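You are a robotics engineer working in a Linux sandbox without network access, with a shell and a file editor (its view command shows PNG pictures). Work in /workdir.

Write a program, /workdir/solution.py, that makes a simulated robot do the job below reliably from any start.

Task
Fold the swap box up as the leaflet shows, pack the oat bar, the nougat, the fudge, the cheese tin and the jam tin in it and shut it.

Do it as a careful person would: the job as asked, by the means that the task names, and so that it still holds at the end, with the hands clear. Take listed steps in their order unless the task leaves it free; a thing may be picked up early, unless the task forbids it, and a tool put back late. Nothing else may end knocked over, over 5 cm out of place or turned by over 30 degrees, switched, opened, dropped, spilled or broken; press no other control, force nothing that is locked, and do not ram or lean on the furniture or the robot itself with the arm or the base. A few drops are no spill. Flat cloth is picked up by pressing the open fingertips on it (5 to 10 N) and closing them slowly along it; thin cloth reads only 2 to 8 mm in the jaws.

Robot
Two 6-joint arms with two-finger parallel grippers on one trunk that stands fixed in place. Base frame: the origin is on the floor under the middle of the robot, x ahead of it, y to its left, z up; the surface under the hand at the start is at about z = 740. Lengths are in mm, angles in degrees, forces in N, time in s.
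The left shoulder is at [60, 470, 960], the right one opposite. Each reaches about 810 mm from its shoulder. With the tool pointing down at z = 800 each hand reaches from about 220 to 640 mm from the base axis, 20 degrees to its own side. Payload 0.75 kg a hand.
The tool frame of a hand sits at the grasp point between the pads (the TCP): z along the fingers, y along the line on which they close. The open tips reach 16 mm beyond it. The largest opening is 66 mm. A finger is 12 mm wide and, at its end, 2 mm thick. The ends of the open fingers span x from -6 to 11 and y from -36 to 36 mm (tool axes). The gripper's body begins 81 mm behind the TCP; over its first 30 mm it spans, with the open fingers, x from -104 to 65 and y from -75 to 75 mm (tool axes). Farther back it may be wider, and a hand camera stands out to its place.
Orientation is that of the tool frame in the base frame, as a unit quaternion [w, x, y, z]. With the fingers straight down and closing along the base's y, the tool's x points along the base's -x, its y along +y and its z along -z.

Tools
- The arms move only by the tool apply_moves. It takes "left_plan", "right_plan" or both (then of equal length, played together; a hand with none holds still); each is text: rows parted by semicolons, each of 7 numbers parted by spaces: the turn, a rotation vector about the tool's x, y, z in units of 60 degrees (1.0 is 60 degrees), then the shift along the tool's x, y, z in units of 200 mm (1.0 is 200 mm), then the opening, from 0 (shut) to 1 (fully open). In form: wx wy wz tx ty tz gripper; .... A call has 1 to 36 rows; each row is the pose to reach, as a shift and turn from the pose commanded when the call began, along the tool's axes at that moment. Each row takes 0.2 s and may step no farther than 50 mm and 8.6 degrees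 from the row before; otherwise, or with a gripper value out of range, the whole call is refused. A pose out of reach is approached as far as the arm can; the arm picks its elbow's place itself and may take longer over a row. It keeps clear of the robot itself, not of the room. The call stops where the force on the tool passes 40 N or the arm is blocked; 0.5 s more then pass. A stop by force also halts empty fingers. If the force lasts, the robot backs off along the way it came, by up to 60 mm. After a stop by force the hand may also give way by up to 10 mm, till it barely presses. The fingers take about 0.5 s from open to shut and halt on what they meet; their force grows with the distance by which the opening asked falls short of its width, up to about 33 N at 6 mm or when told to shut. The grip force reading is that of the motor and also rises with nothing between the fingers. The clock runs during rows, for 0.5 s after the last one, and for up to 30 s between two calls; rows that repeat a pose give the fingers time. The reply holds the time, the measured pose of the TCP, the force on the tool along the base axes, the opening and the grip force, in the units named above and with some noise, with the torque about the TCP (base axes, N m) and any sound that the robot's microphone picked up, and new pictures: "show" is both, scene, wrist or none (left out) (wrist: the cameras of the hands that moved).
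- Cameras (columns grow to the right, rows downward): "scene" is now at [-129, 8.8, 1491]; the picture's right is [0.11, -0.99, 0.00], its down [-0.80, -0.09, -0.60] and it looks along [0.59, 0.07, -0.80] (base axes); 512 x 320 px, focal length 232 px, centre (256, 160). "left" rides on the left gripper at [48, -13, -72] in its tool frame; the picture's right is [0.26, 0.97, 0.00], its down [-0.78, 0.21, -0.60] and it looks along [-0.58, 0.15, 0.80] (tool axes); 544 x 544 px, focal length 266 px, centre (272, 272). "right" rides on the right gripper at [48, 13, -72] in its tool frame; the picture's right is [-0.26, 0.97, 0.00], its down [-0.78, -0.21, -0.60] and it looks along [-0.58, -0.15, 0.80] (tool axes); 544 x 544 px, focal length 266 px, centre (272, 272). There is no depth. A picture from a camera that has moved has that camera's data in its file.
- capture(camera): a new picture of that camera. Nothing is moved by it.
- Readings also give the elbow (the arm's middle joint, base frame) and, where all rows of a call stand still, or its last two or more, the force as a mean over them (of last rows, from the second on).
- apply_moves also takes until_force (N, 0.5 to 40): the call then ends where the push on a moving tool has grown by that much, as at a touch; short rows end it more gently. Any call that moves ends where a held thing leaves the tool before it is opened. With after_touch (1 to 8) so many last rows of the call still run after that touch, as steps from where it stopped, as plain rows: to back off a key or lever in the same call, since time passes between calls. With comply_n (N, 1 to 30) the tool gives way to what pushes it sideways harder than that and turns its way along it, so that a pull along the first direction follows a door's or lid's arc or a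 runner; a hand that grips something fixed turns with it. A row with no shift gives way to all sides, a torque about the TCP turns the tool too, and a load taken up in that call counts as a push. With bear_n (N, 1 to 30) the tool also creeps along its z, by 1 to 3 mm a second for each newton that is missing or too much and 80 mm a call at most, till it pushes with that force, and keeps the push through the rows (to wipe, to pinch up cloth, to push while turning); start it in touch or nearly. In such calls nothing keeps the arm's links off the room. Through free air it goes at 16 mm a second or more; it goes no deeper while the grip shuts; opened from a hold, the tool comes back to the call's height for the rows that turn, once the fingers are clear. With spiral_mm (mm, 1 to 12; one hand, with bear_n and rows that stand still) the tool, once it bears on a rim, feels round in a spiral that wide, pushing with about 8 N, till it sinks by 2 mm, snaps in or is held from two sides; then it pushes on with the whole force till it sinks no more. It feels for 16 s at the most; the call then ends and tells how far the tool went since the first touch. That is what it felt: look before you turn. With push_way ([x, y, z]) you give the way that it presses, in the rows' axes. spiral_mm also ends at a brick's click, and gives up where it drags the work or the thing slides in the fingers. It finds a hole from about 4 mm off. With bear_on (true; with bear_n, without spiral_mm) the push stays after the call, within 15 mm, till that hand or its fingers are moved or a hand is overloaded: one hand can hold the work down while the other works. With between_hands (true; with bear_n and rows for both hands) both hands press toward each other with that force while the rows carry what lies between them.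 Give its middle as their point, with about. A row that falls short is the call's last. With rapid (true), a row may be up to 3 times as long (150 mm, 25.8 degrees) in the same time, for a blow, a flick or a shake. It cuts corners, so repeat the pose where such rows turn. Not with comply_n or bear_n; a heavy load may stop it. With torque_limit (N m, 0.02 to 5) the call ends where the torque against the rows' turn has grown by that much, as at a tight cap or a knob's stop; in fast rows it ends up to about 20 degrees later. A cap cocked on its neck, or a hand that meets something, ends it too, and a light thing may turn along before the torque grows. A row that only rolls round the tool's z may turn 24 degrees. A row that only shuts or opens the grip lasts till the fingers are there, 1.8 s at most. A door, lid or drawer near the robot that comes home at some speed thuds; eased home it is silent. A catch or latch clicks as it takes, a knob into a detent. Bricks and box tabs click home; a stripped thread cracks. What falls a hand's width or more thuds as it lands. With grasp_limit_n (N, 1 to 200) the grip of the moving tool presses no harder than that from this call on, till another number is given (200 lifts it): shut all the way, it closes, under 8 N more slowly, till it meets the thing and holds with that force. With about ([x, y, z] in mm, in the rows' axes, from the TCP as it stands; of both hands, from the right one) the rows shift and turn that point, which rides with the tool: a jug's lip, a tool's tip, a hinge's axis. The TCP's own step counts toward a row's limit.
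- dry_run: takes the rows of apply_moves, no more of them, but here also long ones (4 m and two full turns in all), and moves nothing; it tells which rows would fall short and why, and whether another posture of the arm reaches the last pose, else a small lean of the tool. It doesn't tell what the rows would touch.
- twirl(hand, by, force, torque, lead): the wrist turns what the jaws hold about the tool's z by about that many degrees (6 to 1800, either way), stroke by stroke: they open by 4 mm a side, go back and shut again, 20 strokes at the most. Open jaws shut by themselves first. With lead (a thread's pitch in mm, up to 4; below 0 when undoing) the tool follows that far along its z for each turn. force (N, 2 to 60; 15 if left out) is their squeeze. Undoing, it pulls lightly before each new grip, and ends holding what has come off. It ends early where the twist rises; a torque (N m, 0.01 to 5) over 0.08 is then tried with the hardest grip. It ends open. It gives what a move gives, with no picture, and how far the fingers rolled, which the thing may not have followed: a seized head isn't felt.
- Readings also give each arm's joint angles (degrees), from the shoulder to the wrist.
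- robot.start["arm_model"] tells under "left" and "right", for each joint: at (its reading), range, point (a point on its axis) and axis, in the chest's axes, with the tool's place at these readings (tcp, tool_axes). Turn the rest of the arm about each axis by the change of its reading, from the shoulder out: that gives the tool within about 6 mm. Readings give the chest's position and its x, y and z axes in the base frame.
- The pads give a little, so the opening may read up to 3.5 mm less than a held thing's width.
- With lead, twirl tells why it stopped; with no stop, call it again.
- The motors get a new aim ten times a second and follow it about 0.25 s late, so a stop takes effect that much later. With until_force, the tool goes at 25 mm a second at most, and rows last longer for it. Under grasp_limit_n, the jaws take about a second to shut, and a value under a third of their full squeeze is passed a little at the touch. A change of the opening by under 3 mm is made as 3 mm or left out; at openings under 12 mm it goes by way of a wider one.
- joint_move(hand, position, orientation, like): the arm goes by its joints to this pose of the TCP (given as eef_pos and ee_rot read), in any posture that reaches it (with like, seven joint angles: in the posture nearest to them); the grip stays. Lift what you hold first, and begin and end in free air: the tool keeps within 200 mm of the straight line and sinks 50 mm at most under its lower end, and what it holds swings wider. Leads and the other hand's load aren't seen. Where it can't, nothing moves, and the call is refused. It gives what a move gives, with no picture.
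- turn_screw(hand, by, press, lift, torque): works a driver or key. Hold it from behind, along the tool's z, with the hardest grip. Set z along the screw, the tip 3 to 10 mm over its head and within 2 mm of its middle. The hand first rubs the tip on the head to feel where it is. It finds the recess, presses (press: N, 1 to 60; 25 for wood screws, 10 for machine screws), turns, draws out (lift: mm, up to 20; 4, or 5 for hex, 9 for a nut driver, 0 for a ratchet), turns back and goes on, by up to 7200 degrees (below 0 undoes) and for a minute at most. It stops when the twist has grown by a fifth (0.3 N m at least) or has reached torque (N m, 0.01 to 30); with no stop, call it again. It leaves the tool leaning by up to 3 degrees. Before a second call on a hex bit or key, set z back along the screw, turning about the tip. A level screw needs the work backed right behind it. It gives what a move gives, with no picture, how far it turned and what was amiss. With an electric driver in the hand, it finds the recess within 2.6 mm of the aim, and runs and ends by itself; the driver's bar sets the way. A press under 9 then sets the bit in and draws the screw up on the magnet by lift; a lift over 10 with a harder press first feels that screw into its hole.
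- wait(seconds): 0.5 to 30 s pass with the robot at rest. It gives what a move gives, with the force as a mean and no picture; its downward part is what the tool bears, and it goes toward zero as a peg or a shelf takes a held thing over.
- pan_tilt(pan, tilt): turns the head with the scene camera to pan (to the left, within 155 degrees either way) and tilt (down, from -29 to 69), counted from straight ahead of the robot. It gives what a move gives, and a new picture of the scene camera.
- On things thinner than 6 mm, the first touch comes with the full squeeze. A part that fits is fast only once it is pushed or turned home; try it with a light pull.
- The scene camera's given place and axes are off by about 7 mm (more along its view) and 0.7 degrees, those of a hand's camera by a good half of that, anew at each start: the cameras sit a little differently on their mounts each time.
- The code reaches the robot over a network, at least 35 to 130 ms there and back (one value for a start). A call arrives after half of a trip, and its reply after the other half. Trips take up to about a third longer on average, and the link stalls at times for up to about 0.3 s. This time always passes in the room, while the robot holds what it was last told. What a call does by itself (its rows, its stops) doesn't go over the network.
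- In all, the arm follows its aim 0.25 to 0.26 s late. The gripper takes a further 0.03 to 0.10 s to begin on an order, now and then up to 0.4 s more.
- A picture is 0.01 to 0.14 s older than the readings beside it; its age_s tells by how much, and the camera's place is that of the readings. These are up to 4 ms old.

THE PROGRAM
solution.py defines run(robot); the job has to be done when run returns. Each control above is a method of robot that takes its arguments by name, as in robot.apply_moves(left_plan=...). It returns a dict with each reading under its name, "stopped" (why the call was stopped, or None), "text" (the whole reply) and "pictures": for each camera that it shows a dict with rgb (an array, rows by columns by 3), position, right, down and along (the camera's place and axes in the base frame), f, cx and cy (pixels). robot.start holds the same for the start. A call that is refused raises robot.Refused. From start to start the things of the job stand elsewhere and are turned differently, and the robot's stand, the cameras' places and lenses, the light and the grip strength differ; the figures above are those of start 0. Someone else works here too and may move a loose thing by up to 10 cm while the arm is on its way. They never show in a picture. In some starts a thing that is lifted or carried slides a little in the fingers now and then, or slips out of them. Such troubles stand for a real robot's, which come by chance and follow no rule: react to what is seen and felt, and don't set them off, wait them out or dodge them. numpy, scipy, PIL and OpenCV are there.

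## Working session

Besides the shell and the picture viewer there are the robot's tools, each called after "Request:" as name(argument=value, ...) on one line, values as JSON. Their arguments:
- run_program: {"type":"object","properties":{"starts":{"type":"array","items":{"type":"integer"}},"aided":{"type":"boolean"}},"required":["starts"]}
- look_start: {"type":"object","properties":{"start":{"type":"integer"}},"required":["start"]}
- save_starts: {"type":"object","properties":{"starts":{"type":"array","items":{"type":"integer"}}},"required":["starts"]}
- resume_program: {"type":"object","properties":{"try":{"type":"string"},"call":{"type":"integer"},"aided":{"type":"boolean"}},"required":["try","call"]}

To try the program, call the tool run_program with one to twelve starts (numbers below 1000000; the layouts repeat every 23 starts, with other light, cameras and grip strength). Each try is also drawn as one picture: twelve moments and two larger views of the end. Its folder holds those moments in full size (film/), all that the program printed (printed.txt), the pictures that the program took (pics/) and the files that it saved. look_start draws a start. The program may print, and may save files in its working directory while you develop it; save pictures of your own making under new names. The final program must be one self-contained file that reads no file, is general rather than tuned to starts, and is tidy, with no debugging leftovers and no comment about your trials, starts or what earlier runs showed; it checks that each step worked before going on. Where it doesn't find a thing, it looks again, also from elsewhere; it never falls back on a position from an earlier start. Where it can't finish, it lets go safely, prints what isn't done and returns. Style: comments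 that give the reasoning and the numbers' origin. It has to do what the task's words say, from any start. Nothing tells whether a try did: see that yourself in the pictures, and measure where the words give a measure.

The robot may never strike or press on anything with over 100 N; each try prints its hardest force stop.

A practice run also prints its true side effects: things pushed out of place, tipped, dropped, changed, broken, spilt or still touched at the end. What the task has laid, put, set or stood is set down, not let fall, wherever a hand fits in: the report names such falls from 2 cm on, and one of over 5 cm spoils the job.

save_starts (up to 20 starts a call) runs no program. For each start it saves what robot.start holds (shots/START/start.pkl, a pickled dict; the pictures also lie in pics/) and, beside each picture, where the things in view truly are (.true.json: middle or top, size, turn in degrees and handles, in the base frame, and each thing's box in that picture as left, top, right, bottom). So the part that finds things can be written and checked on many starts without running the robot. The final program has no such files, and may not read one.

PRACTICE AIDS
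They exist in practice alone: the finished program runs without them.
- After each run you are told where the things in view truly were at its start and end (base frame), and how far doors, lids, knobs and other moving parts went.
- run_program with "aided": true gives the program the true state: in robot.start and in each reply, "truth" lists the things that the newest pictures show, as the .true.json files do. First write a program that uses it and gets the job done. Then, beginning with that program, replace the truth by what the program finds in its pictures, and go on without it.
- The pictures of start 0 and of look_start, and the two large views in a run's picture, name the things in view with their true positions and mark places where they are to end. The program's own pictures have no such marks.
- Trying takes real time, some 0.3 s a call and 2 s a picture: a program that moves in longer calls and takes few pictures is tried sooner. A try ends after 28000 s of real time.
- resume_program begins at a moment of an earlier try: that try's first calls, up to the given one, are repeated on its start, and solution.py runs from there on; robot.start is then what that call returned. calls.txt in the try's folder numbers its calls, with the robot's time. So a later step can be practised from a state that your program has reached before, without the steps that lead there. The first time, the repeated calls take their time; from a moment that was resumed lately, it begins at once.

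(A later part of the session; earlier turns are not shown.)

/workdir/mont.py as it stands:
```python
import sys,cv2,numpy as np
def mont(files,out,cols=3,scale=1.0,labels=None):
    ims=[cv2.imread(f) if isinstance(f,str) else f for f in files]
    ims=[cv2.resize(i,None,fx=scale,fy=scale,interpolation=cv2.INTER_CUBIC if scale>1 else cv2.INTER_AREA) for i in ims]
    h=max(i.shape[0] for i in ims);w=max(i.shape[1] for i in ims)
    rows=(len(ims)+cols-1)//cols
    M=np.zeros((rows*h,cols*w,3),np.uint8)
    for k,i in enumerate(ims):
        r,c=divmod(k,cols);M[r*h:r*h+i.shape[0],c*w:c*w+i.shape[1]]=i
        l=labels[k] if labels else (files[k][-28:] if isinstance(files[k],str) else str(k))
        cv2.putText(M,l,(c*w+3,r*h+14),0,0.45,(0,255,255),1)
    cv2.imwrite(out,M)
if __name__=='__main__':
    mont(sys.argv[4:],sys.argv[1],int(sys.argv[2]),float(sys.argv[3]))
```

Request:
look_start(start=11)

```text
t: 0.0
left_eef_pos: [350.9, 32.0, 987.3]
left_ee_rot: [-0.004, 0.003, 1.0, 0.008]
left_force: [1.3, -0.5, 0.0]
left_moment: [-0.01, -0.01, 0.01]
left_grip_width: 66.0
left_grip_force: 0.0
left_joint angles: [56.5, 37.7, 0.0, 47.4, 0.0, 96.0, 56.1]
left_elbow: [187.1, 277.9, 1160.9]
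right_eef_pos: [391.7, -367.8, 997.5]
right_ee_rot: [-0.006, -0.001, 1.0, -0.004]
right_force: [-0.5, -0.1, 0.0]
right_moment: [-0.01, -0.03, 0.01]
right_grip_width: 66.0
right_grip_force: 0.1
right_joint angles: [17.2, -0.5, 0.0, 102.7, -0.1, 78.7, 17.0]
right_elbow: [113.9, -453.1, 1260.9]
chest position: [0.0, -0.0, 959.9]
chest axes: [[1.0, 0.0, 0.0], [0.0, 1.0, 0.0], [0.0, 0.0, 1.0]]
head pan, tilt: [-6.4, 58.4]
pictures: runs/002_start11/pics/000_scene.png, runs/002_start11/pics/000_right.png, runs/002_start11/pics/000_left.png
```

View /workdir/runs/002_start11/pics/000_left.png

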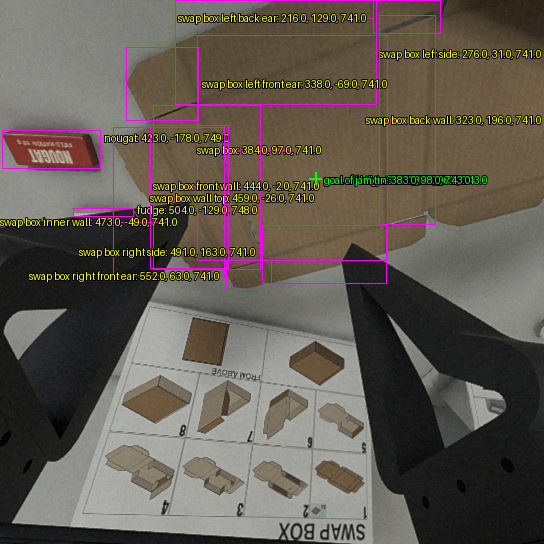

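```bash
cd /workdir; cat > lib.py <<'E'
import numpy as np, cv2, pickle
from scipy.spatial.transform import Rotation as Rot
np.set_printoptions(precision=1,suppress=True,linewidth=200)
def q2R(q): return Rot.from_quat([q[1],q[2],q[3],q[0]]).as_matrix()
def R2q(R):
    q=Rot.from_matrix(R).as_quat(); return [q[3],q[0],q[1],q[2]]
def unit(v): v=np.array(v,float); return v/np.linalg.norm(v)
def rot(ax,deg): return Rot.from_rotvec(unit(ax)*np.radians(deg)).as_matrix()
def frame(z,y):
    z=unit(z); y=np.array(y,float); y=unit(y-z*(y@z)); return np.c_[np.cross(y,z),y,z]
DOWN=frame([0,0,-1],[0,1,0])
class Bot:
    def __init__(s,robot):
        s.r=robot; s.last=robot.start
        s.cmd={h:[s.pos(h),s.R(h)] for h in('left','right')}
        s.grip={h:min(1,s.last[h+'_grip_width']/66) for h in('left','right')}
    def pos(s,h): return np.array(s.last[h+'_eef_pos'],float)
    def R(s,h): return q2R(s.last[h+'_ee_rot'])
    def F(s,h): return np.array(s.last[h+'_force'],float)
    def rows(s,h,path):
        p0,R0=s.cmd[h]; out=[]
        for p,R,g in path:
            w=np.degrees(Rot.from_matrix(R0.T@R).as_rotvec())/60; t=R0.T@(p-p0)/200
            out.append(' '.join('%.5f'%v for v in [*w,*t,g]))
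        return ';'.join(out)
    def interp(s,h,wps,step=40,ang=8,n=None):
        p0,R0=s.cmd[h]; g0=s.grip[h]; path=[]
        for p,R,g in wps:
            p=p0 if p is None else np.array(p,float); R=R0 if R is None else R; g=g0 if g is None else g
            rv=Rot.from_matrix(R0.T@R).as_rotvec()
            k=n or max(1,int(np.ceil(max(np.linalg.norm(p-p0)/step,np.degrees(np.linalg.norm(rv))/ang))))
            for i in range(1,k+1): path.append((p0+(p-p0)*i/k,R0@Rot.from_rotvec(rv*i/k).as_matrix(),g))
            p0,R0,g0=p,R,g
        return path
    def play(s,paths,show=None,**kw):
        n=max(len(p) for p in paths.values())
        paths={h:p+[p[-1]]*(n-len(p)) for h,p in paths.items()}
        for a in range(0,n,36):
            args={h+'_plan':s.rows(h,p[a:a+36]) for h,p in paths.items()}
            if show and a+36>=n: args['show']=show
            s.last=s.r.apply_moves(**args,**kw)
            for h,p in paths.items():
                e=p[a:a+36][-1]; s.cmd[h]=[e[0],e[1]]; s.grip[h]=e[2]
            if s.last['stopped']:
                print('STOPPED',s.last['stopped'])
                for h in paths: s.cmd[h]=[s.pos(h),s.R(h)]
                break
        return s.last
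    def go(s,h,p=None,R=None,g=None,step=40,ang=8,**kw):
        return s.play({h:s.interp(h,[(p,R,g)],step,ang)},**kw)
    def rep(s,h,tag=''):
        print(tag,h,'t',s.last['t'],'pos',s.pos(h),'err',s.pos(h)-s.cmd[h][0],'rerr',np.degrees(Rot.from_matrix(s.R(h)@s.cmd[h][1].T).as_rotvec()),'F',s.F(h),'w',s.last[h+'_grip_width'],s.last[h+'_grip_force'],'J',s.last[h+'_joint angles'])
def camR(h,look,up):
    """tool orientation so the hand camera looks along `look` with picture-up toward `up`"""
    sg=1 if h=='left' else -1
    C=np.c_[[0.26*sg,0.97,0],[-0.78,0.21*sg,-0.6],[-0.58,0.15*sg,0.8]]
    U,_,V=np.linalg.svd(C); C=U@V
    a=unit(look); d=-np.array(up,float); d=unit(d-a*(a@d))
    return np.c_[np.cross(d,a),d,a]@C.T
def campos(h): return np.array([48,-13 if h=='left' else 13,-72.])
E
cat > solution.py <<'E'
import sys; sys.path.insert(0,'/workdir')
from lib import *
def run(robot):
    b=Bot(robot)
    print(robot.start.keys())
    print(robot.start.get('truth'))
    for cp,look in [([470,100,1000],[1,0,-0.6]),([520,150,950],[1,0,-0.4]),([520,30,950],[1,0,-0.4]),([420,60,1080],[0.1,0,-1]),([400,260,1060],[0.1,0,-1])]:
        R=camR('left',look,[-0.3,0,-1] if look[0]>0.5 else [-1,0,0]); p=np.array(cp)-R@campos('left')
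        r=b.go('left',p,R,show='wrist'); b.rep('left'); print(r['text'])
    b.go('left',[250,450,1100],DOWN,show='both'); b.rep('left')
    r=robot.pan_tilt(pan=10,tilt=55)
    for t in r['truth']: print(t)
    print(r.keys())
E
```

```text
(no output)
```

Request:
run_program(starts=[0], aided=true)

```text
start 0: the program ran to its end; ended at 10 s after 7 calls; force stops 0; side effects: none; picture: runs/003_start0/film.png
truly, at the start (base frame, mm): swap box middle [438.0, 59.0, 741.0], turned 7.0 degrees; oat bar middle [308.0, -228.0, 749.0], turned -107.0 degrees; swap box inside top [438.0, 61.0, 743.0], turned 7.0 degrees; nougat middle [391.0, -214.0, 749.0], turned -106.0 degrees; fudge middle [455.0, -247.0, 748.0], turned -93.0 degrees; cheese tin middle [252.0, -349.0, 749.0], turned -81.0 degrees; jam tin middle [475.0, -328.0, 749.0], turned -88.0 degrees; swap box left side middle [313.0, 44.0, 741.0], turned to 0.0 degrees (shut 90.0, open 0.0); swap box left front ear middle [327.0, -73.0, 741.0], turned to -0.0 degrees (shut 90.0, open 0.0); swap box front wall middle [452.0, -56.0, 741.0], turned to -0.0 degrees (shut 90.0, open 0.0); swap box wall top middle [455.0, -84.0, 741.0], turned to -0.0 degrees (shut 90.0, open 0.0); swap box left back ear middle [299.0, 159.0, 741.0], turned to 0.0 degrees (shut 90.0, open 0.0); swap box inner wall middle [459.0, -111.0, 741.0], turned to 0.0 degrees (shut 90.0, open 0.0); swap box back wall middle [424.0, 175.0, 741.0], turned to -0.0 degrees (shut 90.0, open 0.0); swap box right side middle [563.0, 74.0, 741.0], turned to 0.0 degrees (shut 90.0, open 0.0); swap box right front ear middle [577.0, -42.0, 741.0], turned to -0.0 degrees (shut 90.0, open 0.0)
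truly, at the end (base frame, mm): swap box middle [438.0, 59.0, 741.0], turned 7.0 degrees; oat bar middle [308.0, -228.0, 749.0], turned -107.0 degrees; swap box inside top [438.0, 61.0, 743.0], turned 7.0 degrees; nougat middle [391.0, -214.0, 749.0], turned -106.0 degrees; fudge middle [455.0, -247.0, 748.0], turned -93.0 degrees; cheese tin middle [252.0, -349.0, 749.0], turned -81.0 degrees; jam tin middle [475.0, -328.0, 749.0], turned -88.0 degrees; swap box lid flap middle [398.0, 391.0, 741.0], turned to 0.0 degrees (shut 90.0, open 0.0); swap box lid middle [411.0, 285.0, 741.0], turned to 0.0 degrees (shut 90.0, open 0.0); swap box right lid wing middle [526.0, 302.0, 741.0], turned to 0.0 degrees (shut 90.0, open 0.0); swap box left lid wing middle [295.0, 274.0, 741.0], turned to 0.0 degrees (shut 90.0, open 0.0); swap box back wall middle [424.0, 175.0, 741.0], turned to -0.0 degrees (shut 90.0, open 0.0); swap box right back ear middle [549.0, 189.0, 741.0], turned to 0.0 degrees (shut 90.0, open 0.0); ring lamp middle [530.0, 715.0, 750.0], turned -90.0 degrees; stand plate middle [380.0, 725.0, 760.0], turned -90.0 degrees; swap box left back ear middle [299.0, 159.0, 741.0], turned to 0.0 degrees (shut 90.0, open 0.0)
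truly, parts that move: swap box left side turns from 90 (shut) to 0 (open) degrees: 0 at the start, 0 to 0 on the way, 0 at the end; swap box left front ear turns from 90 (shut) to 0 (open) degrees: -0 at the start, -0 to -0 on the way, -0 at the end; swap box front wall turns from 90 (shut) to 0 (open) degrees: -0 at the start, -0 to -0 on the way, -0 at the end; swap box wall top turns from 90 (shut) to 0 (open) degrees: -0 at the start, -0 to -0 on the way, -0 at the end; swap box left back ear turns from 90 (shut) to 0 (open) degrees: 0 at the start, 0 to 0 on the way, 0 at the end; swap box inner wall turns from 90 (shut) to 0 (open) degrees: 0 at the start, 0 to 0 on the way, 0 at the end; swap box back wall turns from 90 (shut) to 0 (open) degrees: -0 at the start, -0 to -0 on the way, -0 at the end; swap box right side turns from 90 (shut) to 0 (open) degrees: 0 at the start, 0 to 0 on the way, 0 at the end
ntre': [455.0, -247.0, 748.0], 'size': [70.0, 40.0, 17.0], 'yaw': -93.0, 'tilt': 0, 'foot_top_z': [740.0, 757.0]}
{'name': 'cheese tin', 'centre': [252.0, -349.0, 749.0], 'size': [52.0, 52.0, 19.0], 'yaw': -81.0, 'tilt': 0, 'foot_top_z': [740.0, 759.0]}
{'name': 'jam tin', 'centre': [475.0, -328.0, 749.0], 'size': [52.0, 52.0, 19.0], 'yaw': -88.0, 'tilt': 0, 'foot_top_z': [740.0, 759.0]}
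{'name': 'swap box lid flap', 'centre': [398.0, 391.0, 741.0], 'handles': [[397.0, 403.0, 741.0]], 'moves': 'turns', 'axis': [0.99, 0.12, 0.0], 'pivot': [401.0, 370.0, 741.0], 'now': 0.0, 'shut_open': [90.0, 0.0]}
{'name': 'swap box lid', 'centre': [411.0, 285.0, 741.0], 'moves': 'turns', 'axis': [0.99, 0.12, 0.0], 'pivot': [421.0, 199.0, 741.0], 'now': 0.0, 'shut_open': [90.0, 0.0]}
{'name': 'swap box right lid wing', 'centre': [526.0, 302.0, 741.0], 'handles': [[538.0, 315.0, 741.0]], 'moves': 'turns', 'axis': [0.12, -0.99, 0.0], 'pivot': [507.0, 296.0, 741.0], 'now': 0.0, 'shut_open': [90.0, 0.0]}
{'name': 'swap box left lid wing', 'centre': [295.0, 274.0, 741.0], 'handles': [[280.0, 284.0, 741.0]], 'moves': 'turns', 'axis': [-0.12, 0.99, 0.0], 'pivot': [315.0, 273.0, 741.0], 'now': 0.0, 'shut_open': [90.0, 0.0]}
{'name': 'swap box back wall', 'centre': [424.0, 175.0, 741.0], 'moves': 'turns', 'axis': [0.99, 0.12, 0.0], 'pivot': [427.0, 150.0, 741.0], 'now': -0.0, 'shut_open': [90.0, 0.0]}
{'name': 'swap box right back ear', 'centre': [549.0, 189.0, 741.0], 'handles': [[543.0, 209.0, 741.0]], 'moves': 'turns', 'axis': [0.99, 0.12, 0.0], 'pivot': [553.0, 162.0, 741.0], 'now': 0.0, 'shut_open': [90.0, 0.0]}
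{'name': 'ring lamp', 'centre': [530.0, 715.0, 750.0], 'size': [170.0, 90.0, 20.0], 'yaw': -90.0, 'tilt': 0, 'foot_top_z': [740.0, 760.0]}
{'name': 'stand plate', 'centre': [380.0, 725.0, 760.0], 'size': [200.0, 140.0, 40.0], 'yaw': -90.0, 'tilt': 0, 'foot_top_z': [740.0, 780.0]}
{'name': 'swap box left back ear', 'centre': [299.0, 159.0, 741.0], 'handles': [[306.0, 181.0, 741.0]], 'moves': 'turns', 'axis': [0.99, 0.12, 0.0], 'pivot': [302.0, 132.0, 741.0], 'now': 0.0, 'shut_open': [90.0, 0.0]}
dict_keys(['stopped', 'text', 't', 'left_eef_pos', 'left_ee_rot', 'left_force', 'left_moment', 'left_grip_width', 'left_grip_force', 'left_joint angles', 'left_elbow', 'right_eef_pos', 'right_ee_rot', 'right_force', 'right_moment', 'right_grip_width', 'right_grip_force', 'right_joint angles', 'right_elbow', 'chest position', 'chest axes', 'head pan, tilt', 'truth', 'pictures'])
```

```bash
cd /workdir; ls runs/003_start0 runs/003_start0/pics; cut -c1-400 runs/003_start0/printed.txt | grep -v "^{" | head -70; cat runs/003_start0/calls.txt | cut -c1-200; python3 mont.py /tmp/a.png 3 1 runs/003_start0/pics/00[1-9]*.png
```

```text
runs/003_start0:
calls.txt
film
film.png
pics
printed.txt
solution.py

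runs/003_start0/pics:
000_left.json
000_left.png
000_right.json
000_right.png
000_scene.json
000_scene.png
001_left.json
001_left.png
002_left.json
002_left.png
003_left.json
003_left.png
004_left.json
004_left.png
006_left.json
006_left.png
007_left.json
007_left.png
007_scene.json
007_scene.png
008_scene.json
008_scene.png
dict_keys(['stopped', 'text', 't', 'left_eef_pos', 'left_ee_rot', 'left_force', 'left_moment', 'left_grip_width', 'left_grip_force', 'left_joint angles', 'left_elbow', 'right_eef_pos', 'right_ee_rot', 'right_force', 'right_moment', 'right_grip_width', 'right_grip_force', 'right_joint angles', 'right_elbow', 'chest position', 'chest axes', 'head pan, tilt', 'truth', 'pictures', 'arm_model'])
[{'name': 'swap box', 'centre': [438.0, 59.0, 741.0], 'size': [203.0, 183.0, 3.0], 'yaw': 7.0, 'tilt': 0, 'foot_top_z': [740.0, 743.0]}, {'name': 'oat bar', 'centre': [308.0, -228.0, 749.0], 'size': [92.0, 34.0, 18.0], 'yaw': -107.0, 'tilt': 0, 'foot_top_z': [740.0, 758.0]}, {'name': 'swap box inside', 'top': [438.0, 61.0, 743.0], 'size': [176.0, 146.0], 'yaw': 7.0}, {'name': 'nougat', 'centre': [
 left t 1.8 pos [544.2 102.3 954.2] err [0.9 1.9 1.9] rerr [-0.4  0.6  0.7] F [-7.2  7.7 -0.7] w 65.9 0.0 J [41.9, 44.0, 0.0, 45.0, -14.9, 75.0, 29.5]
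t: 1.8
left_eef_pos: [544.2, 102.3, 954.2]
left_ee_rot: [0.187, 0.121, 0.975, 0.023]
left_force: [-7.2, 7.7, -0.7]
left_moment: [0.04, 0.2, 0.04]
left_grip_width: 65.9
left_grip_force: 0.0
left_joint angles: [41.9, 44.0, 0.0, 45.0, -14.9, 75.0, 29.5]
left_elbow: [247.1, 301.9, 1134.9]
right_eef_pos: [402.0, -338.6, 1068.1]
right_ee_rot: [-0.006, -0.001, 1.0, -0.002]
right_force: [2.3, 0.9, 1.7]
right_moment: [-0.09, 0.03, -0.03]
right_grip_width: 65.9
right_grip_force: 0.0
right_joint angles: [21.0, 1.8, 0.0, 86.3, 0.1, 92.7, 20.8]
right_elbow: [124.9, -444.8, 1258.1]
left joints allow a turn about the tool's z of: [200.0, -140.0]
chest position: [0.0, -0.0, 960.0]
chest axes: [[1.0, 0.0, 0.0], [0.0, 1.0, 0.0], [0.0, 0.0, 1.0]]
head pan, tilt: [6.5, 53.5]
 left t 3.0 pos [599.7 152.2 901.2] err [ -0.3   1.8 -13.4] rerr [0.1 1.6 0.2] F [12.1 -8.2  1.1] w 65.9 0.0 J [35.9, 43.6, 0.0, 58.2, -21.2, 55.3, 29.7]
t: 3.0
left_eef_pos: [599.7, 152.2, 901.2]
left_ee_rot: [0.255, 0.124, 0.958, 0.036]
left_force: [12.1, -8.2, 1.1]
left_moment: [0.08, 0.15, 0.05]
left_grip_width: 65.9
left_grip_force: 0.0
left_joint angles: [35.9, 43.6, 0.0, 58.2, -21.2, 55.3, 29.7]
left_elbow: [263.0, 323.0, 1136.1]
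right_eef_pos: [402.0, -338.6, 1068.0]
right_ee_rot: [-0.006, -0.001, 1.0, -0.002]
right_force: [1.6, 1.0, 1.9]
right_moment: [-0.14, 0.08, 0.02]
right_grip_width: 65.9
right_grip_force: 0.1
right_joint angles: [21.0, 1.8, 0.0, 86.3, 0.1, 92.7, 20.8]
right_elbow: [124.9, -444.8, 1258.1]
left joints allow a turn about the tool's z of: [200.0, -140.0]
chest position: [0.0, -0.0, 960.0]
chest axes: [[1.0, 0.0, 0.0], [0.0, 1.0, 0.0], [0.0, 0.0, 1.0]]
head pan, tilt: [6.5, 53.5]
 left t 4.2 pos [599.9  67.4 917.6] err [-0.1 37.   3. ] rerr [-0.7 -0.   0.1] F [-4.5  4.7  1.6] w 65.9 0.0 J [42.7, 65.0, 0.0, 14.4, -21.0, 76.9, 28.6]
t: 4.2
left_eef_pos: [599.9, 67.4, 917.6]
left_ee_rot: [0.27, 0.122, 0.955, 0.031]
left_force: [-4.5, 4.7, 1.6]
left_moment: [-0.05, -0.21, -0.03]
left_grip_width: 65.9
left_grip_force: 0.0
left_joint angles: [42.7, 65.0, 0.0, 14.4, -21.0, 76.9, 28.6]
left_elbow: [277.8, 269.1, 1033.0]
left hand out of reach, approached as far as the arm can: row 3 (row 3: joint 2 at its end (1 is at the shoulder); short by 7.0 mm and 0.0 degrees)
right_eef_pos: [401.9, -338.7, 1068.0]
right_ee_rot: [-0.006, -0.001, 1.0, -0.002]
right_force: [1.9, 1.7, 1.3]
right_moment: [-0.1, 0.03, -0.04]
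right_grip_width: 65.9
right_grip_force: 0.1
right_joint angles: [21.0, 1.8, 0.0, 86.3, 0.1, 92.7, 20.8]
right_elbow: [123.8, -445.0, 1258.2]
left joints allow a turn about the tool's z of: [200.0, -140.0]
chest position: [0.0, -0.0, 960.0]
chest axes: [[1.0, 0.0, 0.0], [0.0, 1.0, 0.0], [0.0, 0.0, 1.0]]
head pan, tilt: [6.5, 53.5]
 left t 5.0 pos [585.1  70.2 901.8] err [159.6   9.8 -90.9] rerr [  0.4 -57.4  -0.3] F [ 1.3 -1.1 -4.3] w 65.9 0.0 J [42.6, 65.1, 0.0, 15.6, -18.2, 80.2, 27.6]
1 1.8 s apply_moves
2 3.0 s apply_moves
3 4.2 s apply_moves
4 5.0 s apply_moves
5 6.9 s apply_moves
6 9.4 s apply_moves
7 10.5 s pan_tilt
```

View /tmp/a.png

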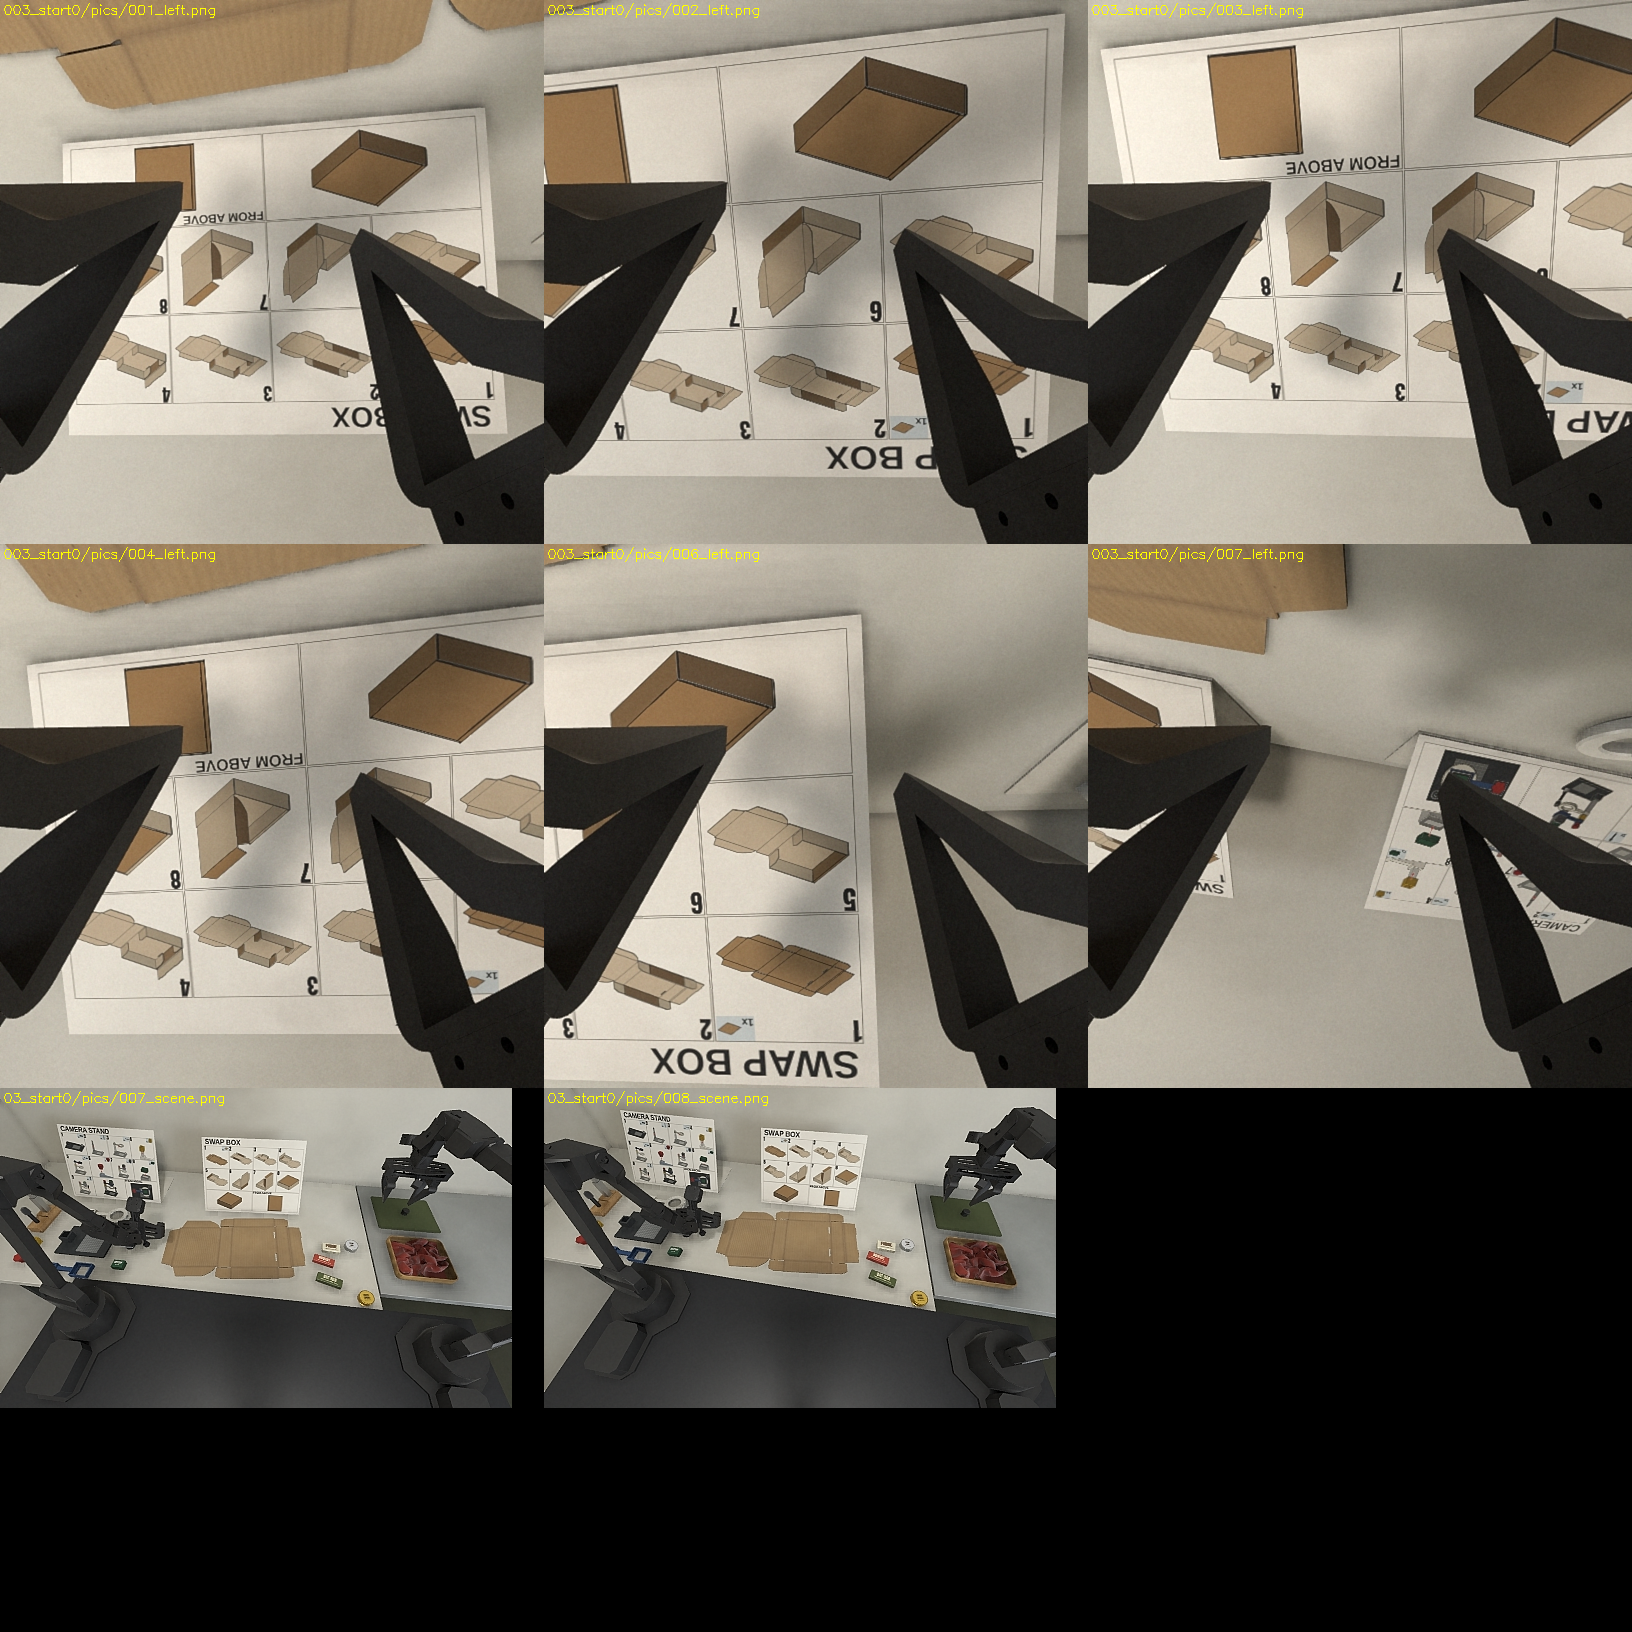

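View /workdir/runs/003_start0/film.png

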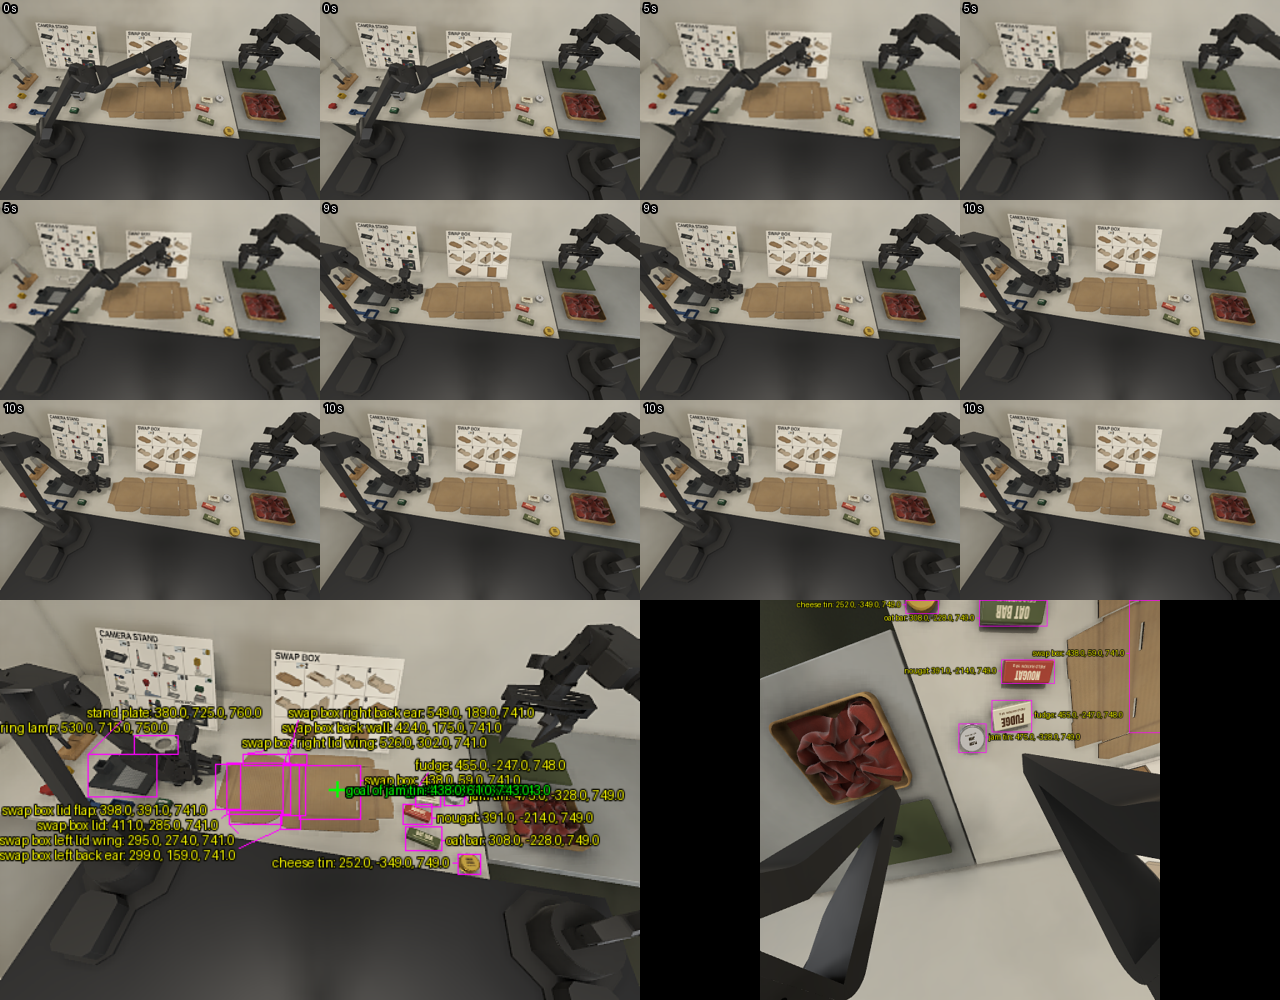

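```bash
cd /workdir; cut -c1-300 runs/003_start0/printed.txt | grep -v "^{" | tail -n +70 | grep -v "^left_\|^right_\|^chest\|^head"; python3 - <<'E'
import cv2,numpy as np
from mont import mont
P='runs/003_start0/pics/'
def c(f,x0,y0,x1,y1):
    i=cv2.imread(P+f)[y0:y1,x0:x1]; i=cv2.rotate(i,cv2.ROTATE_180); s=420/max(i.shape[:2]); return cv2.resize(i,None,fx=s,fy=s,interpolation=cv2.INTER_CUBIC)
mont([c('002_left.png',200,335,345,430),c('002_left.png',70,340,210,430),c('004_left.png',70,350,200,440),c('006_left.png',150,250,320,350),c('002_left.png',200,195,340,325),c('004_left.png',180,225,305,345)],'/tmp/a.png',3,1,list('234567'))
E
```

```text
 left t 5.0 pos [585.1  70.2 901.8] err [159.6   9.8 -90.9] rerr [  0.4 -57.4  -0.3] F [ 1.3 -1.1 -4.3] w 65.9 0.0 J [42.6, 65.1, 0.0, 15.6, -18.2, 80.2, 27.6]
t: 5.0
left hand out of reach, approached as far as the arm can: row 1 (row 1: the arm is stretched; short by 12.0 mm and 4.0 degrees)
left joints allow a turn about the tool's z of: [200.0, -150.0]
 left t 6.9 pos [595.1 271.9 877.4] err [189.6  11.5 -95.3] rerr [  0.1 -57.1   0.6] F [12.3 -5.4 -1.5] w 65.9 0.0 J [23.9, 33.4, 0.0, 80.4, -15.3, 43.2, 18.6]
t: 6.9
left joints allow a turn about the tool's z of: [190.0, -150.0]
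 left t 9.4 pos [426.9 435.1 838.1] err [ 176.9  -14.9 -261.9] rerr [  0.1 -55.3  -1.3] F [ 1.3 -1.   4.9] w 65.9 0.1 J [9.4, 12.5, 0.0, 151.6, -168.5, 39.6, 175.2]
dict_keys(['stopped', 'text', 't', 'left_eef_pos', 'left_ee_rot', 'left_force', 'left_moment', 'left_grip_width', 'left_grip_force', 'left_joint angles', 'left_elbow', 'right_eef_pos', 'right_ee_rot', 'right_force', 'right_moment', 'right_grip_width', 'right_grip_force', 'right_joint angles', 'right
```

View /tmp/a.png

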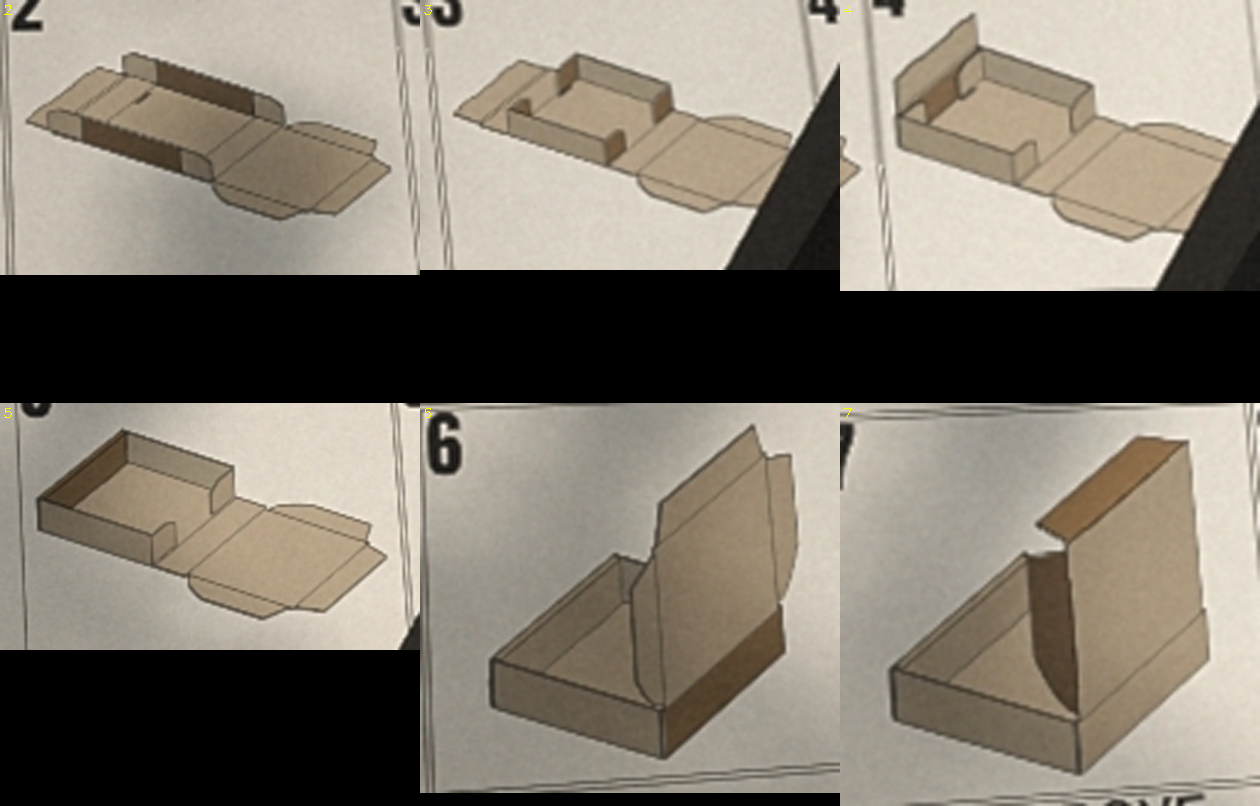

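```bash
cd /workdir; cat >> lib.py <<'E'
SIDE={'left':1,'right':-1}
L1,L2,L3,OFF=305.94,300.,200.,11.31
def ik(h,p,R,flip=False):
    """joint angles (deg): yaw(left +), shoulder, elbow, roll, pitch, twist; None if out of reach"""
    w=np.array(p)-R[:,2]*L3-[60,470*SIDE[h],960]
    r=np.hypot(w[0],w[1]); az=np.arctan2(w[1],w[0]); d=np.hypot(r,w[2])
    if d>L1+L2-.5: return None
    a=np.arccos((L1**2+d*d-L2**2)/(2*L1*d)); up=np.arctan2(w[2],r)+a
    j2=90-np.degrees(up)-OFF
    el=np.degrees(np.arctan2(w[2]-L1*np.sin(up),r-L1*np.cos(up))); j4=90-j2-el
    B=rot([0,0,1],np.degrees(az))@rot([0,1,0],-el)
    M=B.T@R@np.array([[0,0,-1],[0,1,0],[1,0,0]])@rot([1,0,0],0)
    M=B.T@np.c_[R[:,2],R[:,1],-R[:,0]]
    j5,j6,j7=Rot.from_matrix(M).as_euler('XYX',degrees=True)
    if flip: j5,j6,j7=(j5+360)%360-180,-j6,(j7+360)%360-180
    return np.array([np.degrees(az),j2,j4,j5,j6,j7])
def margin(h,p,R):
    j=ik(h,p,R)
    if j is None: return -99
    return min(65-j[1],j[2]-14,120-j[4],170-abs(j[5]))
E
python3 - <<'E'
from lib import *
for h,p,q,J in [('left',[544.2,102.3,954.2],[0.187,0.121,0.975,0.023],[41.9, 44.0, 0.0, 45.0, -14.9, 75.0, 29.5]),('left',[599.9, 67.4, 917.6],[0.27, 0.122, 0.955, 0.031],[42.7, 65.0, 0.0, 14.4, -21.0, 76.9, 28.6]),('right',[402.0, -338.6, 1068.0],[-0.006, -0.001, 1.0, -0.002],[21.0, 1.8, 0.0, 86.3, 0.1, 92.7, 20.8])]:
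    print(ik(h,p,q2R(q)),J)
# reach at table height versus outward tilt
for tilt in range(-30,80,10):
    out=[]
    for z in (756,790,850,950):
        R=frame([np.sin(np.radians(tilt)),0,-np.cos(np.radians(tilt))],[0,1,0])
        rs=[r for r in range(100,850,2) if margin('left',[60+r,470,z],R)>0]
        out.append((min(rs),max(rs)))
    print(tilt,out)
E
cat > solution.py <<'E'
import sys; sys.path.insert(0,'/workdir')
from lib import *
def run(robot):
    b=Bot(robot)
    def look(h,cp,at,up):
        R=camR(h,np.array(at)-cp,up); p=np.array(cp)-R@campos(h); print('m',margin(h,p,R),ik(h,p,R)); return p,R
    pL,RL=look('left',[300,200,1040],[350,-100,940],[0,0,-1])
    b.go('left',[300,200,1000]); b.go('left',pL,RL); b.rep('left')
    for y,g in [([0,1,0],1),([0,1,0],0),([1,0,0],0),([1,0,0],1)]:
        R=frame([0,0,-1],y)
        b.go('right',[350,-80,900],R,g); b.rep('right'); robot.capture(camera='left')
    b.go('right',[350,-300,1000],DOWN)
    for cp,at,up in [([300,150,1060],[190,50,740],[0,0,-1]),([380,250,950],[190,50,740],[0,0,-1]),([330,120,1060],[420,50,740],[0,1,0]),([330,220,1060],[420,250,740],[0,1,0])]:
        p,R=look('left',cp,at,up)
        if margin('left',p,R)>0: b.go('left',p,R,show='wrist'); b.rep('left')
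E
```

```text
[-41.9  43.8  45.3  14.8  74.9 -29.6] [41.9, 44.0, 0.0, 45.0, -14.9, 75.0, 29.5]
None [42.7, 65.0, 0.0, 14.4, -21.0, 76.9, 28.6]
[21.   1.7 86.4  0.  92.6 20.9] [21.0, 1.8, 0.0, 86.3, 0.1, 92.7, 20.8]
-30 [(100, 478), (100, 488), (100, 496), (100, 458)]
-20 [(100, 514), (100, 522), (100, 528), (100, 504)]
-10 [(100, 550), (100, 558), (100, 562), (100, 540)]
0 [(100, 586), (100, 594), (100, 596), (100, 574)]
10 [(190, 620), (100, 628), (100, 630), (100, 610)]
20 [(324, 652), (100, 660), (100, 664), (100, 646)]/workdir/lib.py:68: RuntimeWarning: invalid value encountered in arccos
  a=np.arccos((L1**2+d*d-L2**2)/(2*L1*d)); up=np.arctan2(w[2],r)+a
numpy/linalg/_linalg.py:2431: RuntimeWarning: invalid value encountered in det
  r = _umath_linalg.det(a, signature=signature)
Traceback (most recent call last):
  File "<stdin>", line 9, in <module>
  File "/workdir/lib.py", line 78, in margin
    j=ik(h,p,R)
  File "/workdir/lib.py", line 74, in ik
    j5,j6,j7=Rot.from_matrix(M).as_euler('XYX',degrees=True)
             ~~~~~~~~~~~~~~~^^^
  File "scipy/spatial/transform/_rotation.pyx", line 1159, in scipy.spatial.transform._rotation.Rotation.from_matrix
numpy.linalg.LinAlgError: SVD did not converge
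```

Request:
run_program(starts=[0])

```text
start 0: the program ran to its end; ended at 23 s after 15 calls; force stops 0; side effects: none; picture: runs/004_start0/film.png
truly, at the start (base frame, mm): swap box middle [438.0, 59.0, 741.0], turned 7.0 degrees; oat bar middle [308.0, -228.0, 749.0], turned -107.0 degrees; swap box inside top [438.0, 61.0, 743.0], turned 7.0 degrees; nougat middle [391.0, -214.0, 749.0], turned -106.0 degrees; fudge middle [455.0, -247.0, 748.0], turned -93.0 degrees; cheese tin middle [252.0, -349.0, 749.0], turned -81.0 degrees; jam tin middle [475.0, -328.0, 749.0], turned -88.0 degrees; swap box left side middle [313.0, 44.0, 741.0], turned to 0.0 degrees (shut 90.0, open 0.0); swap box left front ear middle [327.0, -73.0, 741.0], turned to -0.0 degrees (shut 90.0, open 0.0); swap box front wall middle [452.0, -56.0, 741.0], turned to -0.0 degrees (shut 90.0, open 0.0); swap box wall top middle [455.0, -84.0, 741.0], turned to -0.0 degrees (shut 90.0, open 0.0); swap box left back ear middle [299.0, 159.0, 741.0], turned to 0.0 degrees (shut 90.0, open 0.0); swap box inner wall middle [459.0, -111.0, 741.0], turned to 0.0 degrees (shut 90.0, open 0.0); swap box back wall middle [424.0, 175.0, 741.0], turned to -0.0 degrees (shut 90.0, open 0.0); swap box right side middle [563.0, 74.0, 741.0], turned to 0.0 degrees (shut 90.0, open 0.0); swap box right front ear middle [577.0, -42.0, 741.0], turned to -0.0 degrees (shut 90.0, open 0.0)
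truly, at the end (base frame, mm): swap box middle [438.0, 59.0, 741.0], turned 7.0 degrees; oat bar middle [308.0, -228.0, 749.0], turned -107.0 degrees; swap box inside top [438.0, 61.0, 743.0], turned 7.0 degrees; nougat middle [391.0, -214.0, 749.0], turned -106.0 degrees; fudge middle [455.0, -247.0, 748.0], turned -93.0 degrees; cheese tin middle [252.0, -349.0, 749.0], turned -81.0 degrees; jam tin middle [475.0, -328.0, 749.0], turned -88.0 degrees; swap box left lid wing middle [295.0, 274.0, 741.0], turned to 0.0 degrees (shut 90.0, open 0.0); swap box lid middle [411.0, 285.0, 741.0], turned to 0.0 degrees (shut 90.0, open 0.0); swap box back wall middle [424.0, 175.0, 741.0], turned to -0.0 degrees (shut 90.0, open 0.0); swap box left back ear middle [299.0, 159.0, 741.0], turned to 0.0 degrees (shut 90.0, open 0.0); swap box lid flap middle [398.0, 391.0, 741.0], turned to 0.0 degrees (shut 90.0, open 0.0); swap box right lid wing middle [526.0, 302.0, 741.0], turned to 0.0 degrees (shut 90.0, open 0.0); swap box left side middle [313.0, 44.0, 741.0], turned to 0.0 degrees (shut 90.0, open 0.0); swap box right back ear middle [549.0, 189.0, 741.0], turned to 0.0 degrees (shut 90.0, open 0.0); swap box inner wall middle [459.0, -111.0, 741.0], turned to 0.0 degrees (shut 90.0, open 0.0)
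truly, parts that move: swap box left side turns from 90 (shut) to 0 (open) degrees: 0 at the start, 0 to 0 on the way, 0 at the end; swap box left front ear turns from 90 (shut) to 0 (open) degrees: -0 at the start, -0 to -0 on the way, -0 at the end; swap box front wall turns from 90 (shut) to 0 (open) degrees: -0 at the start, -0 to -0 on the way, -0 at the end; swap box wall top turns from 90 (shut) to 0 (open) degrees: -0 at the start, -0 to -0 on the way, -0 at the end; swap box left back ear turns from 90 (shut) to 0 (open) degrees: 0 at the start, 0 to 0 on the way, 0 at the end; swap box inner wall turns from 90 (shut) to 0 (open) degrees: 0 at the start, 0 to 0 on the way, 0 at the end; swap box back wall turns from 90 (shut) to 0 (open) degrees: -0 at the start, -0 to -0 on the way, -0 at the end; swap box right side turns from 90 (shut) to 0 (open) degrees: 0 at the start, 0 to 0 on the way, 0 at the end
m 67.41669693290741 [-45.4  -2.4 109.7 -27.1  46.2  64.4]
 left t 4.7 pos [ 311.7  121.  1011.9] err [-2.1  1.9  2.2] rerr [-0.4 -0.   0.1] F [-3.6  2.7  0.4] w 65.9 0.1 J [45.3, -3.1, 0.0, 110.2, 27.4, 46.1, -64.5]
 right t 6.9 pos [349.1 -82.4 901.1] err [-0.9 -2.4  1.1] rerr [-0.7  0.1  0. ] F [-6.6 -7.6  0.1] w 65.9 0.0 J [53.4, 29.5, 0.0, 78.1, -0.3, 73.0, 53.4]
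 right t 8.1 pos [350.4 -80.8 901.3] err [ 0.4 -0.8  1.3] rerr [-0.5 -0.1  0. ] F [-4.6 -6.4  0.5] w 0.0 25.8 J [53.4, 29.7, 0.0, 77.7, -0.3, 72.9, 53.5]
 right t 11.1 pos [351.1 -79.7 901.1] err [1.1 0.3 1.1] rerr [-0.2 -0.2  0.4] F [-2.9 -2.8  1.1] w 0.0 25.7 J [53.4, 29.8, 0.0, 77.7, -0.3, 72.5, 143.1]
 right t 12.3 pos [351.1 -79.8 900.9] err [1.1 0.2 0.9] rerr [-0.3 -0.2  0.2] F [-1.5 -1.8  0.5] w 65.9 0.0 J [53.4, 29.8, 0.0, 77.7, -0.3, 72.5, 143.3]
m 39.37357262074211 [-63.5  12.   90.7  11.5  80.6  87. ]
 left t 17.8 pos [273.5 128.9 981.8] err [-1.6  2.   2.4] rerr [-0.8  0.   0.3] F [-3.5  7.9 -2.8] w 65.9 0.2 J [63.5, 11.1, 0.0, 91.6, -11.3, 80.0, -86.7]
m 49.204712779010904 [-36.3  13.3 107.  -17.9  62.8 120.8]
 left t 19.3 pos [335.5 200.3 901.8] err [ 1.8 -0.4  7.3] rerr [-0.5 -0.8 -0. ] F [ 1.2 -0.5  3.2] w 65.9 0.0 J [36.3, 12.5, 0.0, 106.6, 17.8, 63.0, -120.7]
m 20.44244725790884 [-61.5  32.6  62.8  25.1  99.6  40.9]
 left t 21.8 pos [350.8 105.8 979.2] err [-2.9  0.7  2.1] rerr [-0.6  0.2 -0.2] F [-6.  11.4 -1.9] w 65.9 0.1 J [61.5, 31.8, 0.0, 63.7, -24.6, 99.2, -41.0]
m 19.48103920578788 [-55.8  21.6  87.2  33.6 100.5  40.5]
 left t 23.2 pos [356.9 229.9 970.6] err [ 3.  -1.1 -5.9] rerr [-0.3  0.3 -0.1] F [ 6.7 -8.2 -2.5] w 65.9 0.0 J [55.4, 22.5, 0.0, 87.0, -33.4, 99.7, -40.6]
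```

```bash
cd /workdir; ls runs/004_start0/pics | grep png | tr '\n' ' '; python3 mont.py /tmp/a.png 4 0.8 runs/004_start0/pics/00[1-9]*.png runs/004_start0/pics/01*.png
```

```text
000_left.png 000_right.png 000_scene.png 005_left.png 007_left.png 009_left.png 012_left.png 014_left.png 016_left.png 017_left.png 018_left.png 
```

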